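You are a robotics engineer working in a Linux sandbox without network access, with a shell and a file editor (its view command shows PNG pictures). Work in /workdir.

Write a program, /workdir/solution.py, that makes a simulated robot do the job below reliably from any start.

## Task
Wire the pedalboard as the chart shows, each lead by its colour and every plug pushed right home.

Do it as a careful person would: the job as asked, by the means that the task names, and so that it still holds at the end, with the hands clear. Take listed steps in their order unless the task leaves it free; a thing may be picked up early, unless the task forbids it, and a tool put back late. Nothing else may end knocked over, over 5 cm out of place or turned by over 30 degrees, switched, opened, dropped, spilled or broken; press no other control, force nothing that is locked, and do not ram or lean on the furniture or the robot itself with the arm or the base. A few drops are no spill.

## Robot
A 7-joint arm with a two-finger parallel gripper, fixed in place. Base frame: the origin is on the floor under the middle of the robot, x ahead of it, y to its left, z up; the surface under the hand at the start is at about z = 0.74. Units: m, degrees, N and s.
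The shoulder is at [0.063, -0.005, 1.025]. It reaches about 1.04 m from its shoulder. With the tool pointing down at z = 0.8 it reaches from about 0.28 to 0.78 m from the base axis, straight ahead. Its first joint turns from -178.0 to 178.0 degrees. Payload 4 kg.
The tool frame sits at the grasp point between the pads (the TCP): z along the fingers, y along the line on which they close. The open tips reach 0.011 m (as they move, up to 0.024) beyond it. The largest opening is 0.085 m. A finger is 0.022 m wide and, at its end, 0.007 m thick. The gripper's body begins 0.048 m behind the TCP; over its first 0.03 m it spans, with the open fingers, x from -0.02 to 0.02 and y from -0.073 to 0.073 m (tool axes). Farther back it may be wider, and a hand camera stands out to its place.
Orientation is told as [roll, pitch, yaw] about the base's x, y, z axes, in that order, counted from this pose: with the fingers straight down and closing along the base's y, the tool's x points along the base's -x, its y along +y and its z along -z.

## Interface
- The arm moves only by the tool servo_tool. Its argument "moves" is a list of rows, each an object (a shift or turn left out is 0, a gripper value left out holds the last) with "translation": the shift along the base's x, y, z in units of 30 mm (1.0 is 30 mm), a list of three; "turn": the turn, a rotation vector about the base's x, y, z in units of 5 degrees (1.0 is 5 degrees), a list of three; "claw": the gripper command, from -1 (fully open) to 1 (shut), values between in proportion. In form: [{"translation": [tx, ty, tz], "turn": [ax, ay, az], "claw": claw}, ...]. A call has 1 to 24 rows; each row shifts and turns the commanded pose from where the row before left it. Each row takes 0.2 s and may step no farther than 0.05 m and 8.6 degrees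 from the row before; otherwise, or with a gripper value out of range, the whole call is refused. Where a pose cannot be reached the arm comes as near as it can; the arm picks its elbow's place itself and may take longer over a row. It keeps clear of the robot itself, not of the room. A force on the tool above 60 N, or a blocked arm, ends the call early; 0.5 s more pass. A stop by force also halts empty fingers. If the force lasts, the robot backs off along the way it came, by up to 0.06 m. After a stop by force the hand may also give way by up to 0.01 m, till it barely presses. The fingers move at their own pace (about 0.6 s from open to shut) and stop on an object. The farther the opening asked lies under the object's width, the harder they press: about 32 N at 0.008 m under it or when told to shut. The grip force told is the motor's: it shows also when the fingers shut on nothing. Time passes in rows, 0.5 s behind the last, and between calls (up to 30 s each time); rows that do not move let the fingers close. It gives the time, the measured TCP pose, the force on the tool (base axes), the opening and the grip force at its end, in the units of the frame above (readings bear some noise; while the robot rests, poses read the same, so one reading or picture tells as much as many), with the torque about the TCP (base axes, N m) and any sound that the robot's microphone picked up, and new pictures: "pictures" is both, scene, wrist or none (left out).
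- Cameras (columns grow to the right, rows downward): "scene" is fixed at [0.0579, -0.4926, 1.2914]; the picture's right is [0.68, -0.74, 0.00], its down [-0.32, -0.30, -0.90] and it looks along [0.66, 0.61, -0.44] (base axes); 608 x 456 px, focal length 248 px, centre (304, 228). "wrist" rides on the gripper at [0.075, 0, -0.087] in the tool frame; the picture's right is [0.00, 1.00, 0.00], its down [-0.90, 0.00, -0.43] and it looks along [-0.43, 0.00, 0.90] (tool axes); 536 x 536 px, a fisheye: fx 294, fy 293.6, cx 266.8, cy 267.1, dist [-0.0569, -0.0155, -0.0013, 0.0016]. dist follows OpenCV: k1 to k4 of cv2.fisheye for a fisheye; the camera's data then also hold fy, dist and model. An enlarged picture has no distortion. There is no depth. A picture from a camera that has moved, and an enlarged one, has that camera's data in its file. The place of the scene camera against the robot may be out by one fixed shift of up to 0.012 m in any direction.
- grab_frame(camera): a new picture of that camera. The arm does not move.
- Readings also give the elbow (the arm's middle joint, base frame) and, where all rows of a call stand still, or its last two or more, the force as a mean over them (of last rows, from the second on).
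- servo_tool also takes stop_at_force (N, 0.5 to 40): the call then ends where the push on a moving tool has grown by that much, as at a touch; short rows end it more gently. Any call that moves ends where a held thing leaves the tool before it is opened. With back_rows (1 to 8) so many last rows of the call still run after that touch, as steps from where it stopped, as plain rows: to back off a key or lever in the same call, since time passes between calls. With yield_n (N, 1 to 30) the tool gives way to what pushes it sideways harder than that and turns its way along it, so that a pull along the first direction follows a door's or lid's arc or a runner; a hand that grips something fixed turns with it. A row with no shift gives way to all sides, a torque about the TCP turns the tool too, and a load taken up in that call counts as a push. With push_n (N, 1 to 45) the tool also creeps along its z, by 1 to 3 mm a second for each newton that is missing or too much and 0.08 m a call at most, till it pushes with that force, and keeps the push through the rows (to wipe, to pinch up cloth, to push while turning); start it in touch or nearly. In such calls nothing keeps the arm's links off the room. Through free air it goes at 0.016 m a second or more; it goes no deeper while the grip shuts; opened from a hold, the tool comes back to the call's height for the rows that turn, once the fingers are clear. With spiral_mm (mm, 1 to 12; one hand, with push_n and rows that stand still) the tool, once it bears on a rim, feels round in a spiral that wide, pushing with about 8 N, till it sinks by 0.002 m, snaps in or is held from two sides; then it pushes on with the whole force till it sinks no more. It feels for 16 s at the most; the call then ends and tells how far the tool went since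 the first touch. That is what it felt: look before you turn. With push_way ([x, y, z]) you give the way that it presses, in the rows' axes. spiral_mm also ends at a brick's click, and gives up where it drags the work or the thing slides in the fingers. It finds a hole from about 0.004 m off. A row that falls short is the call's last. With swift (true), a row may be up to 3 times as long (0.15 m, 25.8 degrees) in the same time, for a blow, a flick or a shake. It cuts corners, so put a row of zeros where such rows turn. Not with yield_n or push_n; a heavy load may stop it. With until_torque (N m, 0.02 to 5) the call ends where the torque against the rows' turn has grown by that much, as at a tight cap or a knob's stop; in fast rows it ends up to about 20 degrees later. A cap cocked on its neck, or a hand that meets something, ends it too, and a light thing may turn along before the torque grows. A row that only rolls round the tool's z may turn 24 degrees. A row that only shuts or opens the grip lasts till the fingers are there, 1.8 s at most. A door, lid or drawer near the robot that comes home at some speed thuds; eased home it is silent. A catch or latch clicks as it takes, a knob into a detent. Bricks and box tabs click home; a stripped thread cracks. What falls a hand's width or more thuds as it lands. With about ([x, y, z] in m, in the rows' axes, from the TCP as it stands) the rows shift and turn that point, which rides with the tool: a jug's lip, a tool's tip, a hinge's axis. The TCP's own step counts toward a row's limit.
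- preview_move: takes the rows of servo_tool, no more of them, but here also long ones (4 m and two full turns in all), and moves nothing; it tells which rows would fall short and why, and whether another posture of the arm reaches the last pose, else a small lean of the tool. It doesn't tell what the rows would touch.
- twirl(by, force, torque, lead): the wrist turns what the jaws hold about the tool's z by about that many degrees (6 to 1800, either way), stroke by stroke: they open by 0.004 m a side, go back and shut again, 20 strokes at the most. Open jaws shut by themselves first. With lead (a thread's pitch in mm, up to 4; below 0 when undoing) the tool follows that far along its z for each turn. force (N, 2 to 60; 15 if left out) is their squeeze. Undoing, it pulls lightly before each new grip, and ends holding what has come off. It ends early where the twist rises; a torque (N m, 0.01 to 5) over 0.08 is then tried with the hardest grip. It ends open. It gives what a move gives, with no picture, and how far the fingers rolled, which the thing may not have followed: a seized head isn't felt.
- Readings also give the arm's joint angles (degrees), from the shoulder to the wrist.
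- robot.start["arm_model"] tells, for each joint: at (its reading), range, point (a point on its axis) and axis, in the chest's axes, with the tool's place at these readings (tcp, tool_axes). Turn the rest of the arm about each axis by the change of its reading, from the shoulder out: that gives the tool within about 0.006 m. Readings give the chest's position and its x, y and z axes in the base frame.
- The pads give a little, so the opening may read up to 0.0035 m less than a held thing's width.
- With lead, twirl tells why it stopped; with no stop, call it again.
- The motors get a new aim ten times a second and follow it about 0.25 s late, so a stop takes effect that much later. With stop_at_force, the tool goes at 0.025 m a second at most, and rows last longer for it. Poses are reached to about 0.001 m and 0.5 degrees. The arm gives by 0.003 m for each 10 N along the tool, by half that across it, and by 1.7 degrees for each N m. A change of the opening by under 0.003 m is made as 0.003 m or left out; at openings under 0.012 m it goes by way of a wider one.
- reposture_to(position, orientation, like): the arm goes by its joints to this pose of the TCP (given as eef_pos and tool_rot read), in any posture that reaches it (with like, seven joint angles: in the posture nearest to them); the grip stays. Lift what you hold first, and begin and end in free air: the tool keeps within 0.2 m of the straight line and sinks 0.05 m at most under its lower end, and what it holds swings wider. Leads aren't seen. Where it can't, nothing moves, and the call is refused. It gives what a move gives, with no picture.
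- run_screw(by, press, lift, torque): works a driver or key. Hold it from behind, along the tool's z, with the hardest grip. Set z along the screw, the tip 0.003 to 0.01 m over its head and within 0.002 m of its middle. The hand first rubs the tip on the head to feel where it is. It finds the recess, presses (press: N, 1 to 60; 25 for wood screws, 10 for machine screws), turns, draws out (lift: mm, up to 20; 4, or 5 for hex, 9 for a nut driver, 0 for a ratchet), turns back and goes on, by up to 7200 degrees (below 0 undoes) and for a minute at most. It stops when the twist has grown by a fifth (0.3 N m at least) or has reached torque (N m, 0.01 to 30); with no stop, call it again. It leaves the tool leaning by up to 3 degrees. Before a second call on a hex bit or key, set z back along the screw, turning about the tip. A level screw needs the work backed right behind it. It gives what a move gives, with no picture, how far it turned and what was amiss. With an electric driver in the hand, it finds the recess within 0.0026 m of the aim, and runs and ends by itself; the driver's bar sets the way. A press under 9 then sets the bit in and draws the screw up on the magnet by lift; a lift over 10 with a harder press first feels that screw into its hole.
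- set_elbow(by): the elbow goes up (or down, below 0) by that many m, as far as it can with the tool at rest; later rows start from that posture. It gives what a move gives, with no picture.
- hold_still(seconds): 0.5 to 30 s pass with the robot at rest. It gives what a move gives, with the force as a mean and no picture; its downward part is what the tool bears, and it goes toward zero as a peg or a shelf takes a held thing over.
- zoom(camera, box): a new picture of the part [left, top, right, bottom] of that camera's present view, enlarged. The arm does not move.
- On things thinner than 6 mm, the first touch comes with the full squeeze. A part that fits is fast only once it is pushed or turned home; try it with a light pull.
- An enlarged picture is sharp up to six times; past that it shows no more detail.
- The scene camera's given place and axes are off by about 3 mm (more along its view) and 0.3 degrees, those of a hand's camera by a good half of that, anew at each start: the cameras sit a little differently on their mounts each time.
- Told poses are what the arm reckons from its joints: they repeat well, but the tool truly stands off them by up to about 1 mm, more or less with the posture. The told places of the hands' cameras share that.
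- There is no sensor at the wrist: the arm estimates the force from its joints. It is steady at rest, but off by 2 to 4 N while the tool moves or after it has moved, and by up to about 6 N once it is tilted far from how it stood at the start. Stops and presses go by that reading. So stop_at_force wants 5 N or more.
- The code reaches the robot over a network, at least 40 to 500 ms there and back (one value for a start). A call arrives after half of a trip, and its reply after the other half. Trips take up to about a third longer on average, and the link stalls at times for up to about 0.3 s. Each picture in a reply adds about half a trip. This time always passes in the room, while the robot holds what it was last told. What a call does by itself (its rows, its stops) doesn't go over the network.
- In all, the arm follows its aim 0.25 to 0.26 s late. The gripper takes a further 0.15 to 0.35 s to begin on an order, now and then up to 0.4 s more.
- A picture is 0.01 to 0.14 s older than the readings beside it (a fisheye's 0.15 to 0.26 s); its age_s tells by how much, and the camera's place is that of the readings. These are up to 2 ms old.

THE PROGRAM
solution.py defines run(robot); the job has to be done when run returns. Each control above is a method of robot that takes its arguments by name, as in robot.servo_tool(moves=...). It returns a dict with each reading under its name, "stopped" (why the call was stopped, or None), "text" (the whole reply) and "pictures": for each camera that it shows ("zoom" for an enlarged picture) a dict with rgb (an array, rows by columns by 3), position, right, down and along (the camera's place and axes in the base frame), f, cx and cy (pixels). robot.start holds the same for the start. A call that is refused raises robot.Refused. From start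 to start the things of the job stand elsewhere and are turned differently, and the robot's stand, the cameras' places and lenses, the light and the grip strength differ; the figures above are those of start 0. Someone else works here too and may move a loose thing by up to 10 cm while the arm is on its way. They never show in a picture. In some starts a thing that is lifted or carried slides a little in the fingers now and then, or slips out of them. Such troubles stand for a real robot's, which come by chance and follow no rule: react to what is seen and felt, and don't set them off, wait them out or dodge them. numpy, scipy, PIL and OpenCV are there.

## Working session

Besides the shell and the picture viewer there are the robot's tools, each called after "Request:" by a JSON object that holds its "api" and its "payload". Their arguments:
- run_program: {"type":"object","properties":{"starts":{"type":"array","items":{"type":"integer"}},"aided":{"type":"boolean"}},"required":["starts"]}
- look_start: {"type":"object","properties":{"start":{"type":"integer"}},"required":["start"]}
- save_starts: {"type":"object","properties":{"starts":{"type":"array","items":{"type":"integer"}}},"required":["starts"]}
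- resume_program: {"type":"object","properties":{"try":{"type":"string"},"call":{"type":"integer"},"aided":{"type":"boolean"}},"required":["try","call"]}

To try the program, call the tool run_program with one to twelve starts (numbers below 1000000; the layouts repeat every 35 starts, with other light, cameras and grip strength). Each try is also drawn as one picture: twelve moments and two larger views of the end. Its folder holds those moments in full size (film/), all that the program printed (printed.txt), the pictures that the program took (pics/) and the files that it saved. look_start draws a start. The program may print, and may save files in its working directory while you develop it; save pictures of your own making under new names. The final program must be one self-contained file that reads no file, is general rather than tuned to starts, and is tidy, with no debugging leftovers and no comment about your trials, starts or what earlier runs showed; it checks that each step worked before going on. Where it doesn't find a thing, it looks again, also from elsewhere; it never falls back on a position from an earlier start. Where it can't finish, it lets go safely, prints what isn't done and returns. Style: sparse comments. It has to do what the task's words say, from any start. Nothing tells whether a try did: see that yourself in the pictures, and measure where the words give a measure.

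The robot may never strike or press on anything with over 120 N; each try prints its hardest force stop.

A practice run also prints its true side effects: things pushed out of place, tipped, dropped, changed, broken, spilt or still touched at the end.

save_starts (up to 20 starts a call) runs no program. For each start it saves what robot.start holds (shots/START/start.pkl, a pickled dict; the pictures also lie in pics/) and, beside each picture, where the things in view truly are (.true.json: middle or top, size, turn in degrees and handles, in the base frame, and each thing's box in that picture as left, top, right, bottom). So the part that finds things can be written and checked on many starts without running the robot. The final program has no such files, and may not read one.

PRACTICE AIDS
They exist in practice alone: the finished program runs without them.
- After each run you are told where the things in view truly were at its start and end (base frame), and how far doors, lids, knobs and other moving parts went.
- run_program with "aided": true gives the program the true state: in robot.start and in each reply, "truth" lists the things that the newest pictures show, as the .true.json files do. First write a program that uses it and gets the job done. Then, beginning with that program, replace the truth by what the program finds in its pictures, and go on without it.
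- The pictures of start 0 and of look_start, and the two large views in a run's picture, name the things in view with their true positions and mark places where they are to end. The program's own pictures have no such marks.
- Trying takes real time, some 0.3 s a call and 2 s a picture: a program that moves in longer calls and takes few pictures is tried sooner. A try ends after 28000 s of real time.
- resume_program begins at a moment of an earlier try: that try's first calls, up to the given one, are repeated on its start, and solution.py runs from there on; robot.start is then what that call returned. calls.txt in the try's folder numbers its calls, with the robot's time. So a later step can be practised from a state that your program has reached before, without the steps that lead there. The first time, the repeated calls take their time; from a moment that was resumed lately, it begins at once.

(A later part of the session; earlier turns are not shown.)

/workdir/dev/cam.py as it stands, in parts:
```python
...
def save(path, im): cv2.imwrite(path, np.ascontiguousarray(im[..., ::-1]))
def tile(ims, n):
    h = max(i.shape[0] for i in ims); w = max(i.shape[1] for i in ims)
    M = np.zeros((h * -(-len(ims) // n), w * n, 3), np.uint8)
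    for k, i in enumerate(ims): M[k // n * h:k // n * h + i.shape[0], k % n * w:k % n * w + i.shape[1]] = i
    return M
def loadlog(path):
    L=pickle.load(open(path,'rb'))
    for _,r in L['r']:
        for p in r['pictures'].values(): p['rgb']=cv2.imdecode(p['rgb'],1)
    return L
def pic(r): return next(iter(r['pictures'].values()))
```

View /workdir/pics/a.png

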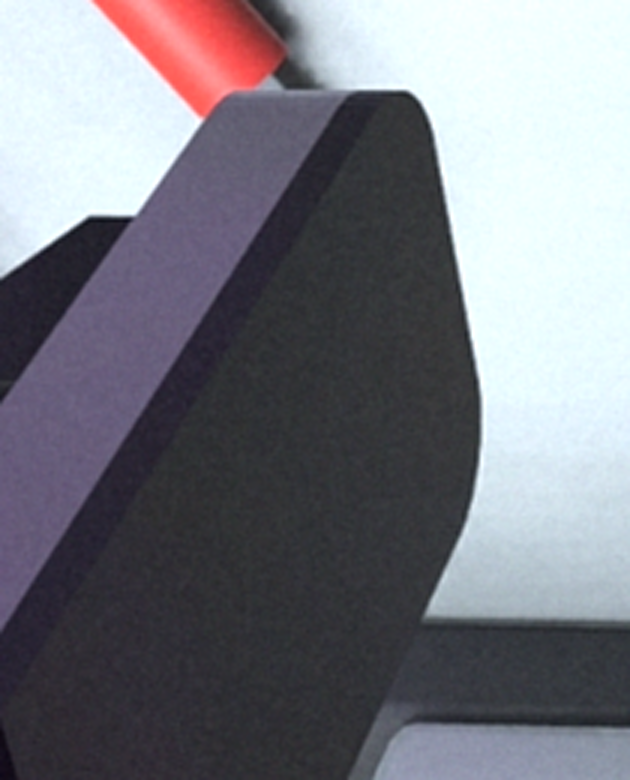

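```bash
cd /workdir/dev; cat > p1_geometry.py <<'E'
"""Wire the pedalboard: find each plug, pinch it from above and push it home.

Once the board is found, everything is in its frame: the origin lies on the floor under the middle
of the socket faces, x points into the sockets, y to the left, z up.
"""
import re
from dataclasses import dataclass, replace

import cv2
import numpy as np
from scipy.optimize import least_squares
from scipy.spatial.transform import Rotation

TABLE = 0.74
SOCKET_Z = TABLE + 0.037
PEDALS = {"DRIVE": 0.21, "CHORUS": 0.07, "POWER": -0.07, "DELAY": -0.21}
LABELS = {"DRIVE": ("IN", "18V", "OUT"), "CHORUS": ("IN", "9V", "OUT"),
          "POWER": ("18V", "9V", "12V"), "DELAY": ("IN", "12V", "OUT")}
SOCKETS = {f"{pedal} {label}": y + 0.04 * (1 - k)
           for pedal, y in PEDALS.items() for k, label in enumerate(LABELS[pedal])}
CHART = {"red": ("DRIVE OUT", "CHORUS IN"), "blue": ("CHORUS OUT", "DELAY IN"),
         "yellow": ("POWER 18V", "DRIVE 18V"), "green": ("POWER 9V", "CHORUS 9V"),
         "black": ("POWER 12V", "DELAY 12V")}

X, Y, Z = np.eye(3)
TIPS = 0.024
PAD_HALF = 0.011
PAD_THICK = 0.0075
CAMERA_BACK = 0.075


@dataclass(frozen=True)
class Kind:
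    radius: float
    half: float
    pin: float
    pin_radius: float
    boot: tuple
    cord: float
    hold_at: float


JACK = Kind(0.007, 0.017, 0.030, 0.0032, (0.0043, 0.0032), 0.0025, -0.001)
BARREL = Kind(0.0055, 0.014, 0.010, 0.00275, (0.0036, 0.0027), 0.00175, -0.0015)
KINDS = {"red": JACK, "blue": JACK, "yellow": BARREL, "green": BARREL, "black": BARREL}
BOOT = 0.010


def unit(v):
    return v / (np.linalg.norm(v, axis=-1, keepdims=True) + 1e-12)


def turned(axis, degrees):
    return Rotation.from_rotvec(np.asarray(axis, float) * degrees, degrees=True).as_matrix()


def heading(yaw, pitch=0.0):
    yaw, pitch = np.radians(yaw), np.radians(pitch)
    return np.array([np.cos(yaw) * np.cos(pitch), np.sin(yaw) * np.cos(pitch), np.sin(pitch)])


def bearing(v):
    return np.degrees(np.arctan2(v[1], v[0]))


def wrapped(degrees):
    return (degrees + 180) % 360 - 180


def upright(yaw):
    """Tool axes with the fingers down and the camera behind a plug that points along yaw."""
    return turned(Z, yaw) @ np.diag([-1.0, 1.0, -1.0])


@dataclass
class Plug:
    colour: str
    centre: np.ndarray
    yaw: float
    pitch: float = 0.0
    score: float = 0.0

    @property
    def kind(self):
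        return KINDS[self.colour]

    @property
    def axis(self):
        return heading(self.yaw, self.pitch)

    def at(self, along):
        return self.centre + along * self.axis

    @property
    def tip(self):
        return self.at(self.kind.half + self.kind.pin)

    def local(self, points):
        """Distances of points along the plug and to its left, seen from above."""
        d = points[..., :2] - self.centre[:2]
        return d @ heading(self.yaw)[:2], d @ heading(self.yaw + 90)[:2]


class View:
    """A picture with its camera, pinhole or fisheye."""

    def __init__(self, picture):
        self.rgb = np.ascontiguousarray(picture["rgb"])
        self.position = np.array(picture["position"], float)
        u, _, vt = np.linalg.svd(np.array([picture[k] for k in ("right", "down", "along")], float))
        self.axes = u @ vt
        self.focal = np.array([picture["f"], picture.get("fy", picture["f"])])
        self.middle = np.array([picture["cx"], picture["cy"]])
        self.dist = picture["dist"] if picture.get("model") == "fisheye" else None

    def move_to_frame(self, origin, axes):
        self.position = (self.position - origin) @ axes
        self.axes = self.axes @ axes
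        return self

    def stretch(self, angle):
        return np.polyval([*self.dist[::-1], 1], np.minimum(angle, 1.3) ** 2)

    def project(self, points):
        q = (np.asarray(points, float) - self.position) @ self.axes.T
        if self.dist is None:
            scale = 1 / np.maximum(q[..., 2], 1e-4)
        else:
            off = np.hypot(q[..., 0], q[..., 1]) + 1e-12
            angle = np.arctan2(off, q[..., 2])
            scale = angle * self.stretch(angle) / off
        return q[..., :2] * scale[..., None] * self.focal + self.middle

    def rays(self, pixels):
        q = (np.asarray(pixels, float) - self.middle) / self.focal
        if self.dist is not None:
            angle = off = np.linalg.norm(q, axis=-1, keepdims=True) + 1e-12
            for _ in range(8):
                angle = off / self.stretch(angle)
            q = q * np.tan(np.minimum(angle, 1.5)) / off
        return unit(np.concatenate([q, np.ones_like(q[..., :1])], -1)) @ self.axes

    def on_level(self, pixels, z):
        rays = self.rays(pixels)
        return self.position + rays * (z - self.position[2]) / np.minimum(rays[..., 2:], -1e-3)

    def sample(self, points, image=None):
        return pick_pixels(self.rgb if image is None else image, self.project(points))


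def pick_pixels(image, pixels):
    pixels = np.clip(pixels, -1e4, 1e4).astype(np.float32)
    return cv2.remap(image, pixels[..., 0], pixels[..., 1], cv2.INTER_LINEAR)


def level_grid(xs, ys, z):
    gx, gy = np.meshgrid(xs, ys, indexing="ij")
    return np.stack([gx, gy, np.full_like(gx, z)], -1)


def ramp(value, low, high):
    return np.clip((value - low) / (high - low), 0, 1).astype(np.float32)


def hue_share(rgb, hue, spread, vivid=0.2):
    """How surely each pixel has this hue, 0 to 1."""
    h, s, v = cv2.split(cv2.cvtColor(rgb.astype(np.float32), cv2.COLOR_RGB2HSV))
    return ramp(np.abs(wrapped(h - hue)), 2 * spread, spread) * ramp(s * v / (v + 8), vivid, vivid + 0.15)


def fit_outline(outlines, guess, slack, reaches):
    """Fit a model's outlines to the edges in pictures.

    outlines is a list of (view, image, outline); the image is high inside the model, and
    outline(params) gives points with outward normals. slack is each parameter's prior spread.
    Returns the parameters and the share of points that lie on an edge.
    """
    guess, slack = np.array(guess, float), np.array(slack, float)
    step = np.zeros(len(guess))
    for reach in reaches:
        found = [find_edges(view, image, *outline(guess + step * slack), reach)
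                 for view, image, outline in outlines]

        def misses(trial):
            return [np.sum((view.project(outline(guess + trial * slack)[0]) - edge) * normal, 1)
                    for (view, _, outline), (edge, normal, _) in zip(outlines, found)]

        weight = np.concatenate([w for _, _, w in found])
        noise = max(reach / 8, 1e-4)
        step = least_squares(lambda s: np.r_[np.concatenate(misses(s)) * weight / noise * 0.5, 0.5 * s],
                             step, loss="cauchy", f_scale=0.7, max_nfev=12).x
    on_edge = (np.abs(np.concatenate(misses(step))) < 4e-4) & (weight > 0.3)
    return guess + step * slack, on_edge.mean()


def find_edges(view, image, points, normals, reach):
    """The steepest fall of the image along each normal: its pixel, metres per pixel, and strength."""
    start = view.project(points)
    way = (view.project(points + 1e-4 * normals) - start) / 1e-4
    count = max(5, int(2 * reach * np.median(np.linalg.norm(way, axis=1))) + 3)
    offsets = np.linspace(-reach, reach, 2 * count + 1)
    pixels = start[:, None] + offsets[None, :, None] * way[:, None]
    profile = pick_pixels(image, pixels)
    fall = profile[:, :-4] - profile[:, 4:]
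    best = (fall * (1 - 0.3 * (offsets[2:-2] / reach) ** 2))[:, 1:-1].argmax(1) + 1
    rows = np.arange(len(best))
    before, peak, after = (fall[rows, best + k] for k in (-1, 0, 1))
    fraction = np.clip((after - before) / (2 * np.maximum(2 * peak - before - after, 1e-6)), -1, 1)
    shift = offsets[best + 2] + fraction * (offsets[1] - offsets[0])
    inside = ((pixels > 1) & (pixels < np.array(image.shape[::-1]) - 2)).all((1, 2))
    strength = ramp(peak, 0.5, max(0.5 * np.percentile(peak, 70), 3.0)) * inside
    return start + shift[:, None] * way, way / np.sum(way ** 2, 1, keepdims=True), strength
E
cat > p2_board.py <<'E'


def guess_board(views):
    """Candidates (score, face origin, yaw) for the row of orange, purple, grey and teal boxes."""
    cell = 0.008
    span = np.arange(-1.05, 1.05, cell)
    grid = level_grid(span, span, TABLE + 0.055)
    spots = np.zeros((3, len(span), len(span)), np.float32)
    for view in views:
        top = view.sample(grid)
        for spot, (hue, spread) in zip(spots, ((22, 12), (272, 16), (178, 16))):
            share = hue_share(top, hue, spread)
            spot += np.clip(cv2.GaussianBlur(share, (0, 0), 3.5) - 1.3 * cv2.blur(share, (35, 35)), 0, 1)
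    spots = np.sqrt(spots + 0.01)
    candidates = []
    for yaw in range(-180, 180, 2):
        score = (grid @ heading(yaw) > 0.3).astype(np.float32)
        for spot, pedal in zip(spots, ("DRIVE", "CHORUS", "DELAY")):
            dx, dy, _ = -PEDALS[pedal] * heading(yaw + 90) / cell
            score *= cv2.warpAffine(spot, np.float32([[1, 0, dy], [0, 1, dx]]), spot.shape)
        best = np.unravel_index(score.argmax(), score.shape)
        candidates.append((score[best], grid[best] * (1, 1, 0) - 0.035 * heading(yaw), yaw))
    return max(candidates, key=lambda c: c[0])


def find_holes(view):
    """Middles of the dark discs that have a socket's size and shape, on the sockets' level."""
    bright = cv2.GaussianBlur(view.rgb.max(2).astype(np.float32), (0, 0), 0.8)
    size = int(view.focal[0] * 0.011 / np.linalg.norm(view.position - (0, view.position[1], SOCKET_Z))) | 1
    around = cv2.morphologyEx(bright, cv2.MORPH_CLOSE, np.ones((size, size), np.uint8))
    holes = []
    for darkness in (0.55, 0.7, 0.4):
        dark = (bright < darkness * around).astype(np.uint8)
        for contour in cv2.findContours(dark, cv2.RETR_LIST, cv2.CHAIN_APPROX_NONE)[0]:
            if not 14 < len(contour) < 5 * size:
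                continue
            rim = contour[:, 0].astype(float)
            middle = view.on_level(cv2.fitEllipse(contour)[0], SOCKET_Z)
            if abs(middle[0]) > 0.06 or middle[0] - view.position[0] < 0.04:
                continue
            rays = view.rays(rim)
            on_face = view.position + rays * (middle[0] - view.position[0]) / rays[:, :1]
            radii = np.linalg.norm(on_face - middle, axis=1)
            fresh = all(np.linalg.norm(middle - other) > 0.003 for other in holes)
            if 0.0023 < radii.mean() < 0.0043 and radii.std() < 0.14 * radii.mean() and fresh:
                holes.append(middle)
    return holes


def match_sockets(holes):
    """The board's shift and yaw that put the most sockets on holes, and how many those are."""
    ys = np.array(list(SOCKETS.values()))
    holes = np.reshape(holes, (-1, 3))[:, :2]
    best = (0, np.zeros(3), 0.0)
    for yaw in np.arange(-12, 12.1, 0.5):
        row = ys[:, None] * heading(yaw + 90)[:2]
        for shift in (holes[:, None] - row).reshape(-1, 2):
            gaps = np.linalg.norm(holes[:, None] - row - shift, axis=2)
            hit = gaps.min(0) < 0.003
            if hit.sum() > max(best[0], 2) and np.linalg.norm(shift) < 0.1:
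                seen = holes[gaps.argmin(0)[hit]]
                along = unit(np.polyfit(ys[hit], seen, 1)[0])
                origin = (seen - ys[hit, None] * along).mean(0)
                best = (hit.sum(), np.r_[origin, 0], bearing(along) - 90)
    return best
E
cat > t_sock.py <<'E'
import sys,pickle,glob
exec(open('p1_geometry.py').read()+open('p2_board.py').read())
from cam import loadlog,pic,save,tile
np.set_printoptions(precision=1,suppress=True,linewidth=200)
for f in sorted(glob.glob('../runs/007*/log.pkl')):
    L=loadlog(f);D=dict(L['r']);o=L['o'];A=turned(Z,L['yaw'])
    H=[]
    for k in D:
        if k[0]=='p': H+=find_holes(View(pic(D[k])).move_to_frame(o,A))
    n,s,yaw=match_sockets(H)
    print(f,len(H),n,s*1000,round(yaw+L['yaw'],2))
    Q=(np.array(H)-s)@turned(Z,yaw);ys=np.array(list(SOCKETS.values()))
    Q=Q[np.argsort(-Q[:,1])]
    print(Q[:,0]*1000);print(np.array([q-ys[abs(ys-q).argmin()] for q in Q[:,1]])*1000)
E
python3 t_sock.py
```

```text
../runs/007_start1/log.pkl 14 12 [-5.7 -9.5  0. ] 45.01
[-0.1 -0.   0.   0.2  0.2 10.1  0.3 -0.5 -0.3 -0.3 -0.2  0.1  0.1  0.1]
[ 0.   0.1  0.1  0.1  0.2  1.7  0.1 -0.3 -0.1 -0.1  0.  -0.2 -0.2 -0.1]
../runs/007_start10/log.pkl 14 12 [16.  -9.3  0. ] 44.94
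[-0.1 -0.2 -0.2  0.3  0.3  0.3 -0.1 -0.1 -0.1 -0.  -0.1 -0.  11.  -0.1]
[-0.5 -0.2  0.1  0.1  0.3  0.7 -1.4 -1.  -0.7 -0.3  0.1  0.5  4.4  0.9]
../runs/007_start26/log.pkl 11 10 [23.2 -1.5  0. ] 0.06
[-0.3 -0.1  0.1  0.3  0.4 -0.5 -0.3 -0.1  0.1 12.6  0.3]
[ 0.5  0.2 -0.1 -0.8 -1.1  1.1  0.8  0.1 -0.2  2.6 -0.6]
../runs/007_start5/log.pkl 16 12 [ 14.  -24.6   0. ] 44.96
[ 0.1 -0.  -0.2 -0.2 -0.4 -0.5 -0.6  0.7  0.4  0.3  0.1  0.2 -0.  -0.2 10.3 -0.3]
[-0.8 -0.4  0.2  0.2  1.   1.5  2.1 -1.9 -1.4 -0.9 -0.3 -0.4  0.4  1.   4.5  1.5]
../runs/007_start7/log.pkl 14 12 [21.7  3.5  0. ] 45.02
[ 0.1  0.  -0.  -0.1 -0.2 -0.2  0.3 -0.4  0.1  0.1  0.  -0.1 11.2 -0.1]
[ 0.6  0.3  0.  -0.5 -0.7 -0.9  1.3 -1.3  0.8  0.3 -0.2 -0.4  3.8 -0.7]
```

```bash
cd /workdir/dev; cat > p3_plugs.py <<'E'


HUES = {"red": (0, 9, 0.3), "yellow": (48, 10, 0.25), "green": (122, 20, 0.2), "blue": (217, 11, 0.3)}
BOARD_BOXES = (((-0.005, 0.1), (-0.292, 0.292), (TABLE, TABLE + 0.023)),
               ((-0.001, 0.1), (-0.27, 0.27), (TABLE, TABLE + 0.08)))


def balanced(view):
    """The picture with its colour cast taken out, so that the table is a grey of 160."""
    seen = view.sample(level_grid(np.arange(-0.25, -0.01, 0.004), np.arange(-0.4, 0.4, 0.004), TABLE))
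    seen = seen[seen.min(2) > 50].astype(np.float32)
    if len(seen) < 20:
        return view.rgb.astype(np.float32)
    grey = seen[np.ptp(seen, axis=1) < 0.4 * seen.max(1)]
    return view.rgb * (160 / np.median(grey if len(grey) > 10 else seen, 0)).astype(np.float32)


def colour_image(view, colour):
    """An image that is high on things of this colour."""
    r, g, b = cv2.split(cv2.GaussianBlur(balanced(view), (0, 0), 0.8))
    return {"red": r - (g + b) / 2, "yellow": (r + g) / 2 - b, "green": 2 * g - r - b,
            "blue": b - r, "black": -60 * np.log((r + g + b) / 3 + 10)}[colour]


class Map:
    """Where each lead's colour lies on the table, as one view shows it."""

    def __init__(self, view, middle, radius, cell=0.001):
        self.view, self.cell = view, cell
        self.xs = np.arange(max(middle[0] - radius, -0.34), min(middle[0] + radius, 0.12), cell)
        self.ys = np.arange(middle[1] - radius, middle[1] + radius, cell)
        self.grid = level_grid(self.xs, self.ys, TABLE + 0.005)
        clear = np.pad(np.ones(np.array(view.rgb.shape[:2]) - 4, np.uint8), 2)
        for box in BOARD_BOXES:
            edges = np.meshgrid(box[0], np.linspace(*box[1], 30), box[2])
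            corners = np.stack(edges, -1).reshape(30, 4, 3)
            for piece in np.concatenate([corners[1:], corners[:-1]], 1):
                if ((piece - view.position) @ view.axes[2]).min() > 0.02:
                    cv2.fillConvexPoly(clear, cv2.convexHull(np.int32(view.project(piece))), 0)
        rays = unit(self.grid - view.position) @ view.axes.T
        self.valid = (view.sample(self.grid, clear) > 0) & (rays[..., 1] < 0.06 * rays[..., 2]) & (rays[..., 2] > 0.55)
        top = view.sample(self.grid, balanced(view))
        self.shares = {colour: hue_share(top, *hue) * self.valid for colour, hue in HUES.items()}
        light = cv2.GaussianBlur(top.max(2), (0, 0), 0.0004 / cell)
        size = int(0.03 / cell) | 1
        table = cv2.morphologyEx(np.where(self.valid, top.min(2), 160), cv2.MORPH_CLOSE, np.ones((size, size), np.uint8))
        coloured = sum(self.shares.values())
        self.shares["black"] = ramp(light / (table + 1), 0.62, 0.48) * ramp(coloured, 0.5, 0.1) * self.valid
        self.shares["black"] *= ramp(table, 70, 90)

    def read(self, image, points):
        index = (points[..., :2] - (self.xs[0], self.ys[0])) / self.cell
        return pick_pixels(image.astype(np.float32), index.reshape(-1, index.shape[-2], 2)[..., ::-1]).reshape(index.shape[:-1])

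    def others(self, colour):
        return np.max([share for name, share in self.shares.items() if name != colour], 0)

    def plugs(self, colour):
        """Loose plugs of this colour, the surest first."""
        kind, share = KINDS[colour], self.shares[colour]
        thick = cv2.GaussianBlur(share, (0, 0), 0.6 * kind.radius / self.cell)
        others = np.max([s for name, s in self.shares.items() if name not in (colour, "black")], 0)
        filled = np.maximum(share, 0.7 * (others if colour == "black" else self.others(colour)))
        found = []
        for _ in range(8):
            peak = np.unravel_index(thick.argmax(), thick.shape)
            if thick[peak] < 0.62:
                break
            plug = self.match_plug(colour, self.grid[peak], filled)
            near = np.linalg.norm(self.grid - self.grid[peak], axis=2) < 0.008
            if plug.score > 0.45:
                along, left = plug.local(self.grid)
                near |= (np.abs(along) < kind.half + 0.006) & (np.abs(left) < kind.radius + 0.002)
                found.append(plug)
            thick[near] = 0
        found.sort(key=lambda p: -p.score)
        return [p for k, p in enumerate(found)
                if all(np.linalg.norm(p.centre - q.centre) > 1.7 * kind.radius for q in found[:k])]

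    def match_plug(self, colour, near, filled):
        """The best fit of a plug's shape round a thick spot: full body, bare flanks and nose, cord behind."""
        kind, share = KINDS[colour], self.shares[colour]
        ray = unit(near - self.view.position)
        best = Plug(colour, near, 0.0, score=-9)
        along, left = np.meshgrid(np.arange(-0.014, 0.0141, 0.001), np.arange(-0.002, 0.0021, 0.001))
        for yaw in range(-180, 180, 5):
            axis, side = heading(yaw), heading(yaw + 90)
            wide = 1 / np.sqrt(1 - (ray @ side) ** 2)
            half, radius = kind.half + 0.8 * kind.radius * abs(ray @ axis / ray[2]), kind.radius * wide
            centres = near + along.reshape(-1, 1) * axis + left.reshape(-1, 1) * side

            def mean(image, s, n):
                s, n = np.meshgrid(np.linspace(*s, 9), np.r_[n, np.negative(n)])
                return self.read(image, centres[:, None] + s.reshape(-1, 1) * axis + n.reshape(-1, 1) * side).mean(1)

            score = (mean(filled, (0.001 - half, half - 0.001), (0.5 * radius, radius - 0.001))
                     - 0.5 * mean(share, (-half, half), (radius + 0.0012, radius + 0.003))
                     - 0.4 * mean(share, (half + 0.001, half + 0.009), (0.8 * radius,))
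                     - 0.3 * mean(share, (half + 0.004, half + 0.026), (0.0003,)) * (colour != "black")
                     - 0.3 * mean(share, (half + 0.013, half + 0.026), (0.0003,)) * (colour == "black")
                     - 0.3 * mean(share, (-half - 0.009, -half - 0.001), (radius - 0.0003,))
                     + 0.4 * (mean(filled, (-half - 0.022, -half - 0.002), (0.0003,)) - 1))
            k = score.argmax()
            if score[k] > best.score:
                best = Plug(colour, centres[k] * (1, 1, 0) + (TABLE + kind.radius) * Z, float(yaw), score=score[k])
        return best


def plug_outline(plug, eye, flanks=True):
    """Points and outward normals on the outline of the plug's body and boot, as seen from the eye."""
    kind, axis = plug.kind, plug.axis
    points, normals = [], []

    def frame(along):
        ray = unit(plug.at(along) - eye)
        side = unit(np.cross(axis, ray))
        return side, np.cross(ray, side)

    rounding = 0.001
    for sign, angles in ((1, (-60, -45, -30, -15, 0, 15, 30, 45, 60)), (-1, (-50, -40, -30, 30, 40, 50))):
        along = sign * (kind.half - rounding)
        side, ahead = frame(along)
        for angle in np.radians(angles):
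            rim = np.sin(angle * 1.3) * side + np.cos(angle * 1.3) * sign * unit(ahead - (ahead @ axis) * axis)
            if sign < 0:
                rim = unit(rim + 0.6 * np.sign(angle) * side)
            tangent = np.cross(axis, rim)
            tangent = (tangent @ side) * side + (tangent @ ahead) * ahead
            normal = unit((tangent @ side) * ahead - (tangent @ ahead) * side + 0.02 * 0)
            normal = normal * np.sign(normal @ ahead * sign + 1e-9)
            points.append(plug.at(along) + (kind.radius - rounding) * rim + rounding * normal)
            normals.append(normal)
    widths = [(-kind.half - BOOT * t, np.interp(t, (0, 1), kind.boot)) for t in (0.5, 0.65, 0.8)]
    widths += [(t * (kind.half - 0.002), kind.radius) for t in (np.linspace(-1, 1, 7) if flanks else (-1, -0.93))]
    for along, radius in widths:
        side = frame(along)[0]
        points += [plug.at(along) + radius * side, plug.at(along) - radius * side]
        normals += [side, -side]
    return np.array(points), np.array(normals)


def refine_plug(plug, views, slack, reaches=(0.003, 0.0015, 0.0008), flanks=True):
    """Fit a plug's pose (x, y, z, yaw, pitch) to its outline; the score is the share that fits."""
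    def posed(params):
        return Plug(plug.colour, params[:3], params[3], params[4])

    outlines = [(view, colour_image(view, plug.colour),
                 lambda params, eye=view.position: plug_outline(posed(params), eye, flanks)) for view in views]
    params, share = fit_outline(outlines, [*plug.centre, plug.yaw, plug.pitch], slack, reaches)
    return replace(posed(params), score=share)
E
cat > t_plug.py <<'E'
import sys,pickle,glob,time
exec(open('p1_geometry.py').read()+open('p2_board.py').read()+open('p3_plugs.py').read())
from cam import loadlog,pic,save,tile
np.set_printoptions(precision=1,suppress=True,linewidth=200)
COL={'red':(255,0,0),'blue':(0,80,255),'yellow':(255,230,0),'green':(0,200,0),'black':(255,0,255)}
def true_plugs(r,o,A,yaw0):
    return [Plug(t['name'].split()[0],(np.array(t['centre'])-o)@A-(0.010 if 'jack' in t['name'] else 0)*heading(t['yaw']+90-yaw0),t['yaw']+90-yaw0) for t in r['truth'] if 'plug' in t['name']]
def draw(m,plugs):
    im=m.view.sample(m.grid).astype(np.float32)*np.where(m.valid,0.7,0.25)[...,None]
    for c,s in m.shares.items(): im=im*(1-s[...,None])+s[...,None]*np.array(COL[c])
    im=np.ascontiguousarray(im.astype(np.uint8))
    f=lambda p:(int((p[1]-m.ys[0])/m.cell),int((p[0]-m.xs[0])/m.cell))
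    for p in plugs:
        cv2.line(im,f(p.centre),f(p.tip),(255,255,255),1);cv2.circle(im,f(p.centre),2,(255,255,255),-1)
    return im[::-1,::-1]
if __name__=='__main__':
  ims=[]
  for f in sorted(glob.glob('../runs/007*/log.pkl')):
    L=loadlog(f);D=dict(L['r']);o=L['o'];A=turned(Z,L['yaw'])
    H=sum([find_holes(View(pic(D[k])).move_to_frame(o,A)) for k in D if k[0]=='p'],[])
    n,s,yaw=match_sockets(H);o=o+A@s;yaw0=L['yaw']+yaw;A=turned(Z,yaw0)
    for k in ('o1','o-1'):
        v=View(pic(D[k])).move_to_frame(o,A);t=time.time()
        m=Map(v,v.position,0.3);P=sum([m.plugs(c) for c in CHART],[]);t=time.time()-t
        T=true_plugs(D[k],o,A,yaw0);out=[]
        for p in P:
            q=min([q for q in T if q.colour==p.colour] or T,key=lambda q:np.linalg.norm(q.centre-p.centre))
            out.append('%s %.2f %.0f,%.0f,%.0f'%(p.colour[:3],p.score,*((p.centre-q.centre)[:2]*1000),wrapped(p.yaw-q.yaw)))
        print(f[-15:-8],'%.1fs'%t,' | '.join(out))
        ims.append(draw(m,P))
  save('../pics/a.png',tile(ims[:6],2))
E
python3 t_plug.py
```

```text
_start1 2.1s red 0.80 1,-4,2 | blu 0.86 1,-2,2 | blu 0.79 0,-1,2 | yel 0.88 2,-4,-4 | bla 0.90 2,-2,1 | bla 0.89 0,-2,1
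_start1 1.5s red 0.92 3,-3,-2 | red 0.92 1,-3,2 | yel 0.94 2,-4,1 | yel 0.94 2,-4,1 | gre 0.55 1,-2,1 | gre 0.54 3,-2,1 | bla 0.85 1,-6,1 | bla 0.68 0,-8,1
start10 1.3s red 0.81 -1,3,-1 | blu 0.86 -1,-0,2 | blu 0.83 1,0,-3 | yel 0.84 -1,1,2 | yel 0.74 -0,3,2 | bla 0.78 0,0,-2 | bla 0.77 -1,0,-2
start10 1.2s red 0.89 1,-1,-1 | red 0.87 0,-1,-1 | yel 0.93 1,-2,2 | yel 0.92 0,-3,2 | gre 0.60 0,2,1 | bla 0.74 1,-3,3
start26 1.6s red 0.81 -5,-5,1 | blu 0.89 -4,-1,2 | blu 0.86 -2,-1,2 | yel 0.95 -3,-3,0 | yel 0.94 -2,-3,0 | bla 0.89 -4,-2,-2 | bla 0.87 -3,-2,-2
start26 1.5s red 0.91 -3,-1,1 | red 0.90 -4,-1,1 | yel 0.92 -4,-0,0 | yel 0.91 -5,-1,0 | gre 0.68 -4,-3,-3 | gre 0.63 -2,-4,-3 | bla 0.80 -5,-0,3 | bla 0.69 -9,-4,3
_start5 1.2s blu 0.92 2,-0,1 | blu 0.87 2,-1,2 | yel 0.95 -0,2,1 | yel 0.91 1,1,1 | yel 0.48 -117,104,161 | bla 0.84 0,-0,2 | bla 0.80 -0,2,-0
_start5 2.6s red 0.89 2,-1,-2 | red 0.87 1,-2,-3 | yel 0.96 1,-3,1 | yel 0.94 2,-3,1 | gre 0.66 0,0,2 | gre 0.66 0,1,2 | bla 0.86 1,-4,-0 | bla 0.83 3,-6,2
_start7 2.0s red 0.53 -6,-7,-170 | blu 0.93 -2,-0,0 | blu 0.92 -2,1,-1 | yel 0.92 -2,-2,-3 | yel 0.92 -1,-1,-3 | bla 0.91 -1,-1,-1 | bla 0.87 -2,-0,-1 | bla 0.51 -64,-213,-156
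_start7 1.6s red 0.94 -0,0,0 | red 0.91 -1,-1,0 | yel 0.89 -2,2,2 | yel 0.88 -1,2,2 | gre 0.50 -1,0,2 | bla 0.75 -1,2,-1
```

View /workdir/pics/a.png

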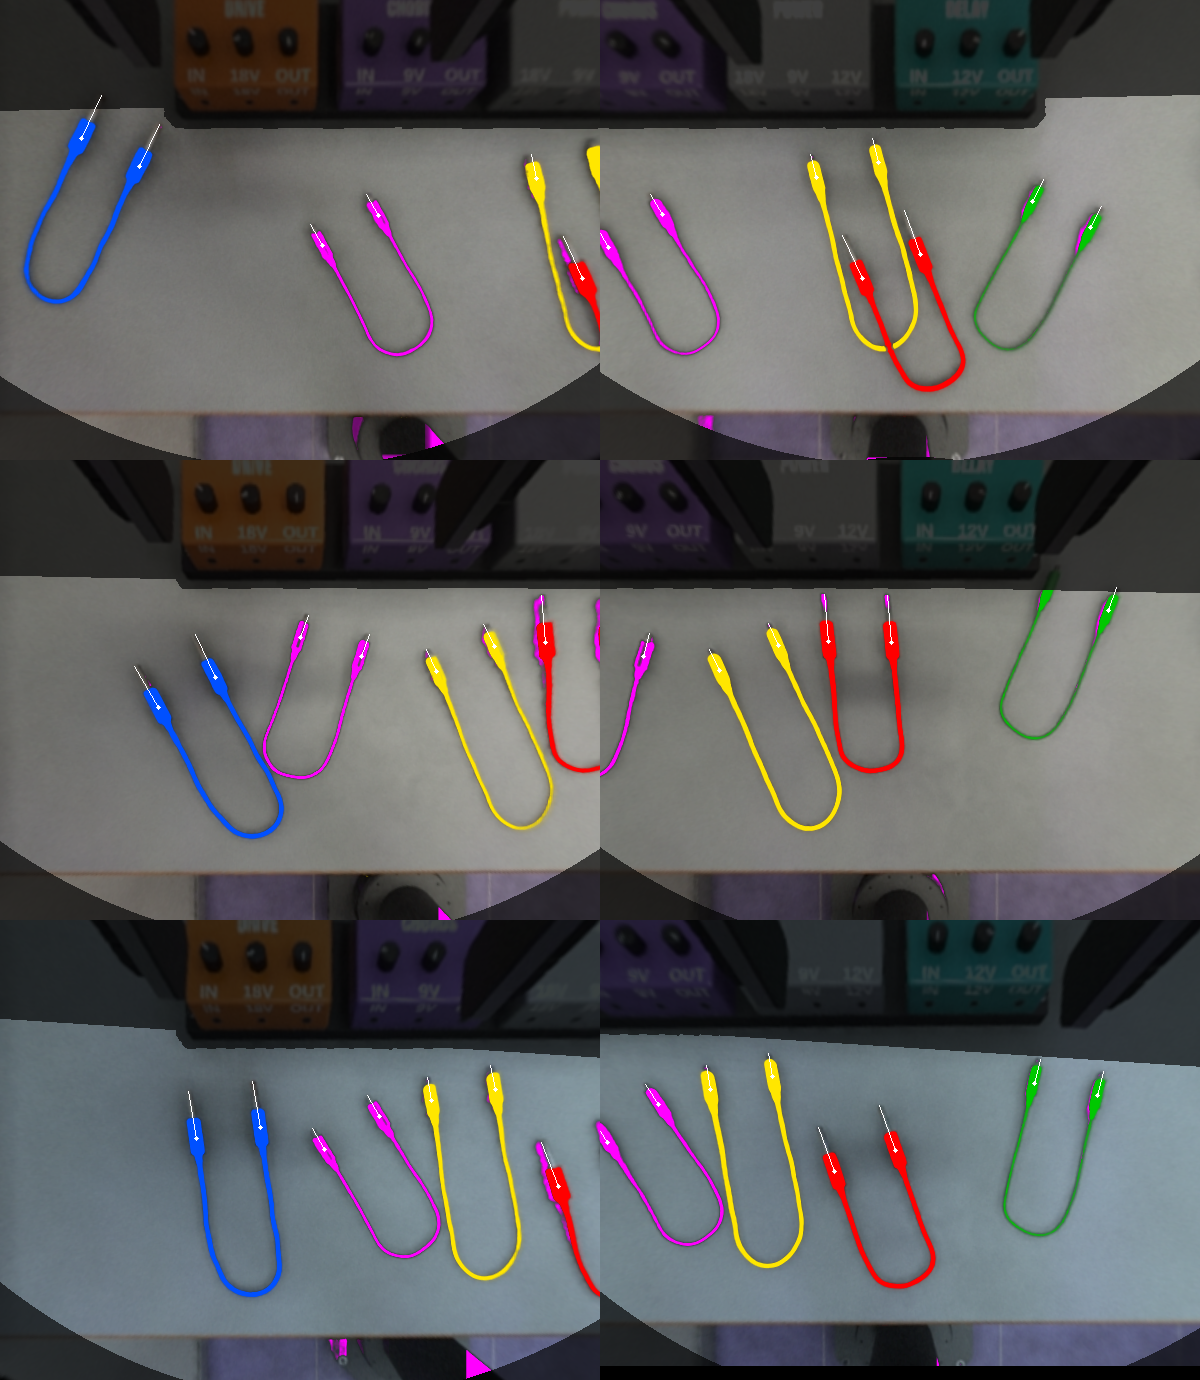

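```bash
cd /workdir/dev; python3 - <<'E'
s=open('p3_plugs.py').read()
a=s.index('def plug_outline');b=s.index('def refine_plug')
s=s[:a]+'''def plug_outline(plug, eye, flanks=True):
    """Points and outward normals on the outline of the plug's body and boot, as seen from the eye."""
    kind, axis, rounding = plug.kind, plug.axis, 0.001
    points, normals = [], []
    for end in (1, -1):
        middle = plug.at(end * (kind.half - rounding))
        ray = unit(middle - eye)
        side = unit(np.cross(axis, ray))
        slant = abs(ray @ axis) + 1e-4
        angles = np.radians([30, 45, 60])
        if end > 0:
            rim = (0.15, 0.4, 0.65, 0.9) if ray @ axis > -0.1 else (0.75, 0.9)
            angles = np.r_[np.arctan(slant * np.tan(rim)), angles]
        angles = np.r_[angles, -angles][:, None]
        normal = end * np.cos(angles) * np.cross(ray, side) + np.sin(angles) * side
        radial = unit(normal - np.outer(normal @ axis, axis))
        points += list(middle + (kind.radius - rounding) * radial + rounding * normal)
        normals += list(normal)
    widths = [(-kind.half - BOOT * t, np.interp(t, (0, 1), kind.boot)) for t in (0.55, 0.7, 0.85)]
    widths += [(t * (kind.half - 0.0015), kind.radius) for t in (np.linspace(-1, 1, 7) if flanks else (-1,))]
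    side = unit(np.cross(axis, plug.centre - eye))
    for along, radius in widths:
        points += [plug.at(along) + radius * side, plug.at(along) - radius * side]
        normals += [side, -side]
    return np.array(points), np.array(normals)


'''+s[b:]
s=s.replace('"green": (122, 20, 0.2)','"green": (122, 22, 0.14)')
open('p3_plugs.py','w').write(s)
E
cat >> p2_board.py <<'E'


PAD = dict(top=0.0100, end=0.0108, front=-0.0095, outer=0.0070, shift=(0, 0, 0))


def pad_outline(side, opening, eye):
    """The outline of an open finger's pad in the tool frame, as the hand camera sees it."""
    inner = opening / 2
    edges = (((0.0100, inner + 0.001, PAD['top']), (0.0100, inner + 0.006, PAD['top']), X),
             ((0.0050, inner, PAD['end']), (-0.0040, inner, PAD['end']), Z),
             ((PAD['front'], inner, 0.002), (PAD['front'], inner, -0.012), -X),
             ((0.0110, inner + PAD['outer'], 0.006), (0.0110, inner + PAD['outer'], 0.002), Y))
    points, normals = [], []
    for start, end, outward in np.array(edges) * (1, side, 1):
        line = np.linspace(start, end, 8) + PAD['shift']
        normal = unit(np.cross(end - start, line - eye))
        points.append(line)
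        normals.append(normal * np.sign(normal @ outward)[:, None])
    return np.concatenate(points), np.concatenate(normals)


def camera_error(views, opening):
    """How far the hand camera truly sits from its told place, from views of both pads in the tool frame."""
    images = [-cv2.GaussianBlur(view.rgb.astype(np.float32).mean(2), (0, 0), 1.0) for view in views]
    shapes = [pad_outline(side, opening, view.position) for side, view in zip((-1, 1), views)]

    def contrast(shift):
        return sum(np.sqrt(np.maximum(view.sample((p - shift - 5e-4 * n)[None], image)
                                      - view.sample((p - shift + 5e-4 * n)[None], image), 0)).sum()
                   for view, image, (p, n) in zip(views, images, shapes))

    steps = np.arange(-0.006, 0.0061, 0.00075)
    rough = max(np.stack(np.meshgrid(steps, steps, steps), -1).reshape(-1, 3), key=contrast)
    outlines = [(view, image, lambda shift, p=p, n=n: (p - shift, n))
                for view, image, (p, n) in zip(views, images, shapes)]
    return fit_outline(outlines, rough, [0.004] * 3, (0.001, 0.0006))
E
cat > t_cal.py <<'E'
import re
exec(open('t_plug.py').read().split("if __name__")[0])
np.set_printoptions(precision=2,suppress=True,linewidth=200)
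def poses(f):
    out=[]
    for l in open(f.replace('log.pkl','printed.txt')):
        v=re.findall(r'\[([^\]]*)\]',l); out.append((np.array(eval(v[0])),Rotation.from_euler('xyz',eval(v[1]),degrees=True).as_matrix()@upright(0)))
    return out
DATA=[]
for f in sorted(glob.glob('../runs/007*/log.pkl')):
    L=loadlog(f);DATA.append((f,L,dict(L['r']),poses(f)))
def cal(D,P):
    vs=[View(pic(D[k])).move_to_frame(*P[0]) for k in ('fl','fr')]
    e,sh=camera_error(vs,0.0852);res=[]
    for side,v in zip((-1,1),vs):
        p,n=pad_outline(side,0.0852,v.position);p=p-e
        ed,nn,w=find_edges(v,-cv2.GaussianBlur(v.rgb.astype(np.float32).mean(2),(0,0),1.0),p,n,0.001)
        res.append(np.median(np.sum((ed-v.project(p))*nn,1).reshape(4,8),1))
    return e,sh,np.array(res).ravel(),vs[0].position
if __name__=='__main__':
  for f,L,D,P in DATA:
    e,sh,res,pos=cal(D,P);print(f[-15:-8],e*1000,sh,res*1000,(pos+e)*1000)
    o=L['o'];A=turned(Z,L['yaw'])
    def view(k,i):
        v=View(pic(D[k]));v.position=v.position+P[i][1]@e;return v
    H=sum([find_holes(view(k,1 if '-' in k else 2).move_to_frame(o,A)) for k in D if k[0]=='p'],[])
    n,s,yaw=match_sockets(H);Q=(np.array(H)-s)@turned(Z,yaw);ys=np.array(list(SOCKETS.values()));Q=Q[abs(Q[:,0])<0.003];Q=Q[np.argsort(-Q[:,1])]
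    print('   sock',np.array([q-ys[abs(ys-q).argmin()] for q in Q[:,1]])*1000)
    o=o+A@s;yaw0=L['yaw']+yaw;A=turned(Z,yaw0);E=[]
    for k in D:
        if k[0]!='p':continue
        v=view(k,1 if '-' in k else 2).move_to_frame(o,A)
        for q in true_plugs(D[k],o,A,yaw0):
            uv=v.project([q.at(-0.03),q.tip])
            if uv.min()<10 or uv.max()>526: continue
            q.centre[2]=TABLE+q.kind.radius
            p=refine_plug(q,[v],[0.004,0.004,1e-4,5,0.1],(0.004,0.002,0.001))
            print('     ',q.colour,(p.centre-q.centre)*1000,round(p.yaw-q.yaw,1),round(p.score,2))
E
python3 t_cal.py
```

```text
_start1 [ 1.92  1.73 -0.51] 0.828125 [-0.04  0.04  0.1   0.03 -0.03  0.05  0.25  0.08] [ 76.93   0.57 -88.3 ]
   sock [ 0.18  0.23  0.12  0.04  0.02  0.03 -0.18  0.15  0.08  0.1  -0.17 -0.27 -0.29]
start10 [ 1.88  1.13 -3.17] 0.765625 [ 0.01  0.07  0.13  0.1  -0.1   0.01  0.4   0.23] [ 77.44  -0.01 -90.94]
   sock [ 0.36  0.2   0.04 -0.62 -0.8   0.62 -0.89  0.35  0.23  0.19 -0.11 -0.23 -0.23]
      red [-0.02  0.77 -0.03] 0.6 0.9
      red [ 0.53  0.8  -0.04] -0.1 0.92
      green [ 1.03  0.42 -0.01] -0.4 0.88
      black [ 0.48  0.75 -0.01] 0.7 1.0
start26 [-3.28  1.03  1.56] 0.828125 [-0.08  0.05  0.41  0.07 -0.13  0.05  0.28  0.12] [ 72.74   2.08 -85.84]
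   sock [ 0.   -0.03 -0.14 -0.5  -0.55  0.62  0.54  0.14  0.06 -0.12]
      yellow [-0.84  0.7  -0.01] 0.3 1.0
      green [ 0.61  0.   -0.01] 0.0 0.82
      yellow [ 0.52 -0.37 -0.02] 0.1 0.98
_start5 [ 2.22  1.74 -4.18] 0.796875 [ 0.06  0.06  0.29  0.12 -0.1   0.01  0.38  0.02] [ 76.61   1.72 -91.88]
   sock [ 0.12 -0.03 -0.06 -0.09 -0.09 -0.18  0.48 -0.15  0.13  0.02  0.04 -0.04 -0.1  -0.13 -0.17]
      green [ 0.21 -0.39 -0.02] -0.2 0.95
      yellow [ 0.2   0.53 -0.01] -0.0 1.0
_start7 [-0.85  0.45  1.61] 0.734375 [ 0.04 -0.    0.25  0.18 -0.16  0.01  0.42  0.03] [ 73.58  -0.54 -86.15]
   sock [ 0.12  0.01 -0.04 -0.17 -0.14 -0.17  0.52 -0.21  0.24  0.06 -0.1  -0.14 -0.19]
      black [-0.56  1.38  0.02] -2.8 0.65
      black [-0.47  1.27 -0.02] 0.4 0.78
```

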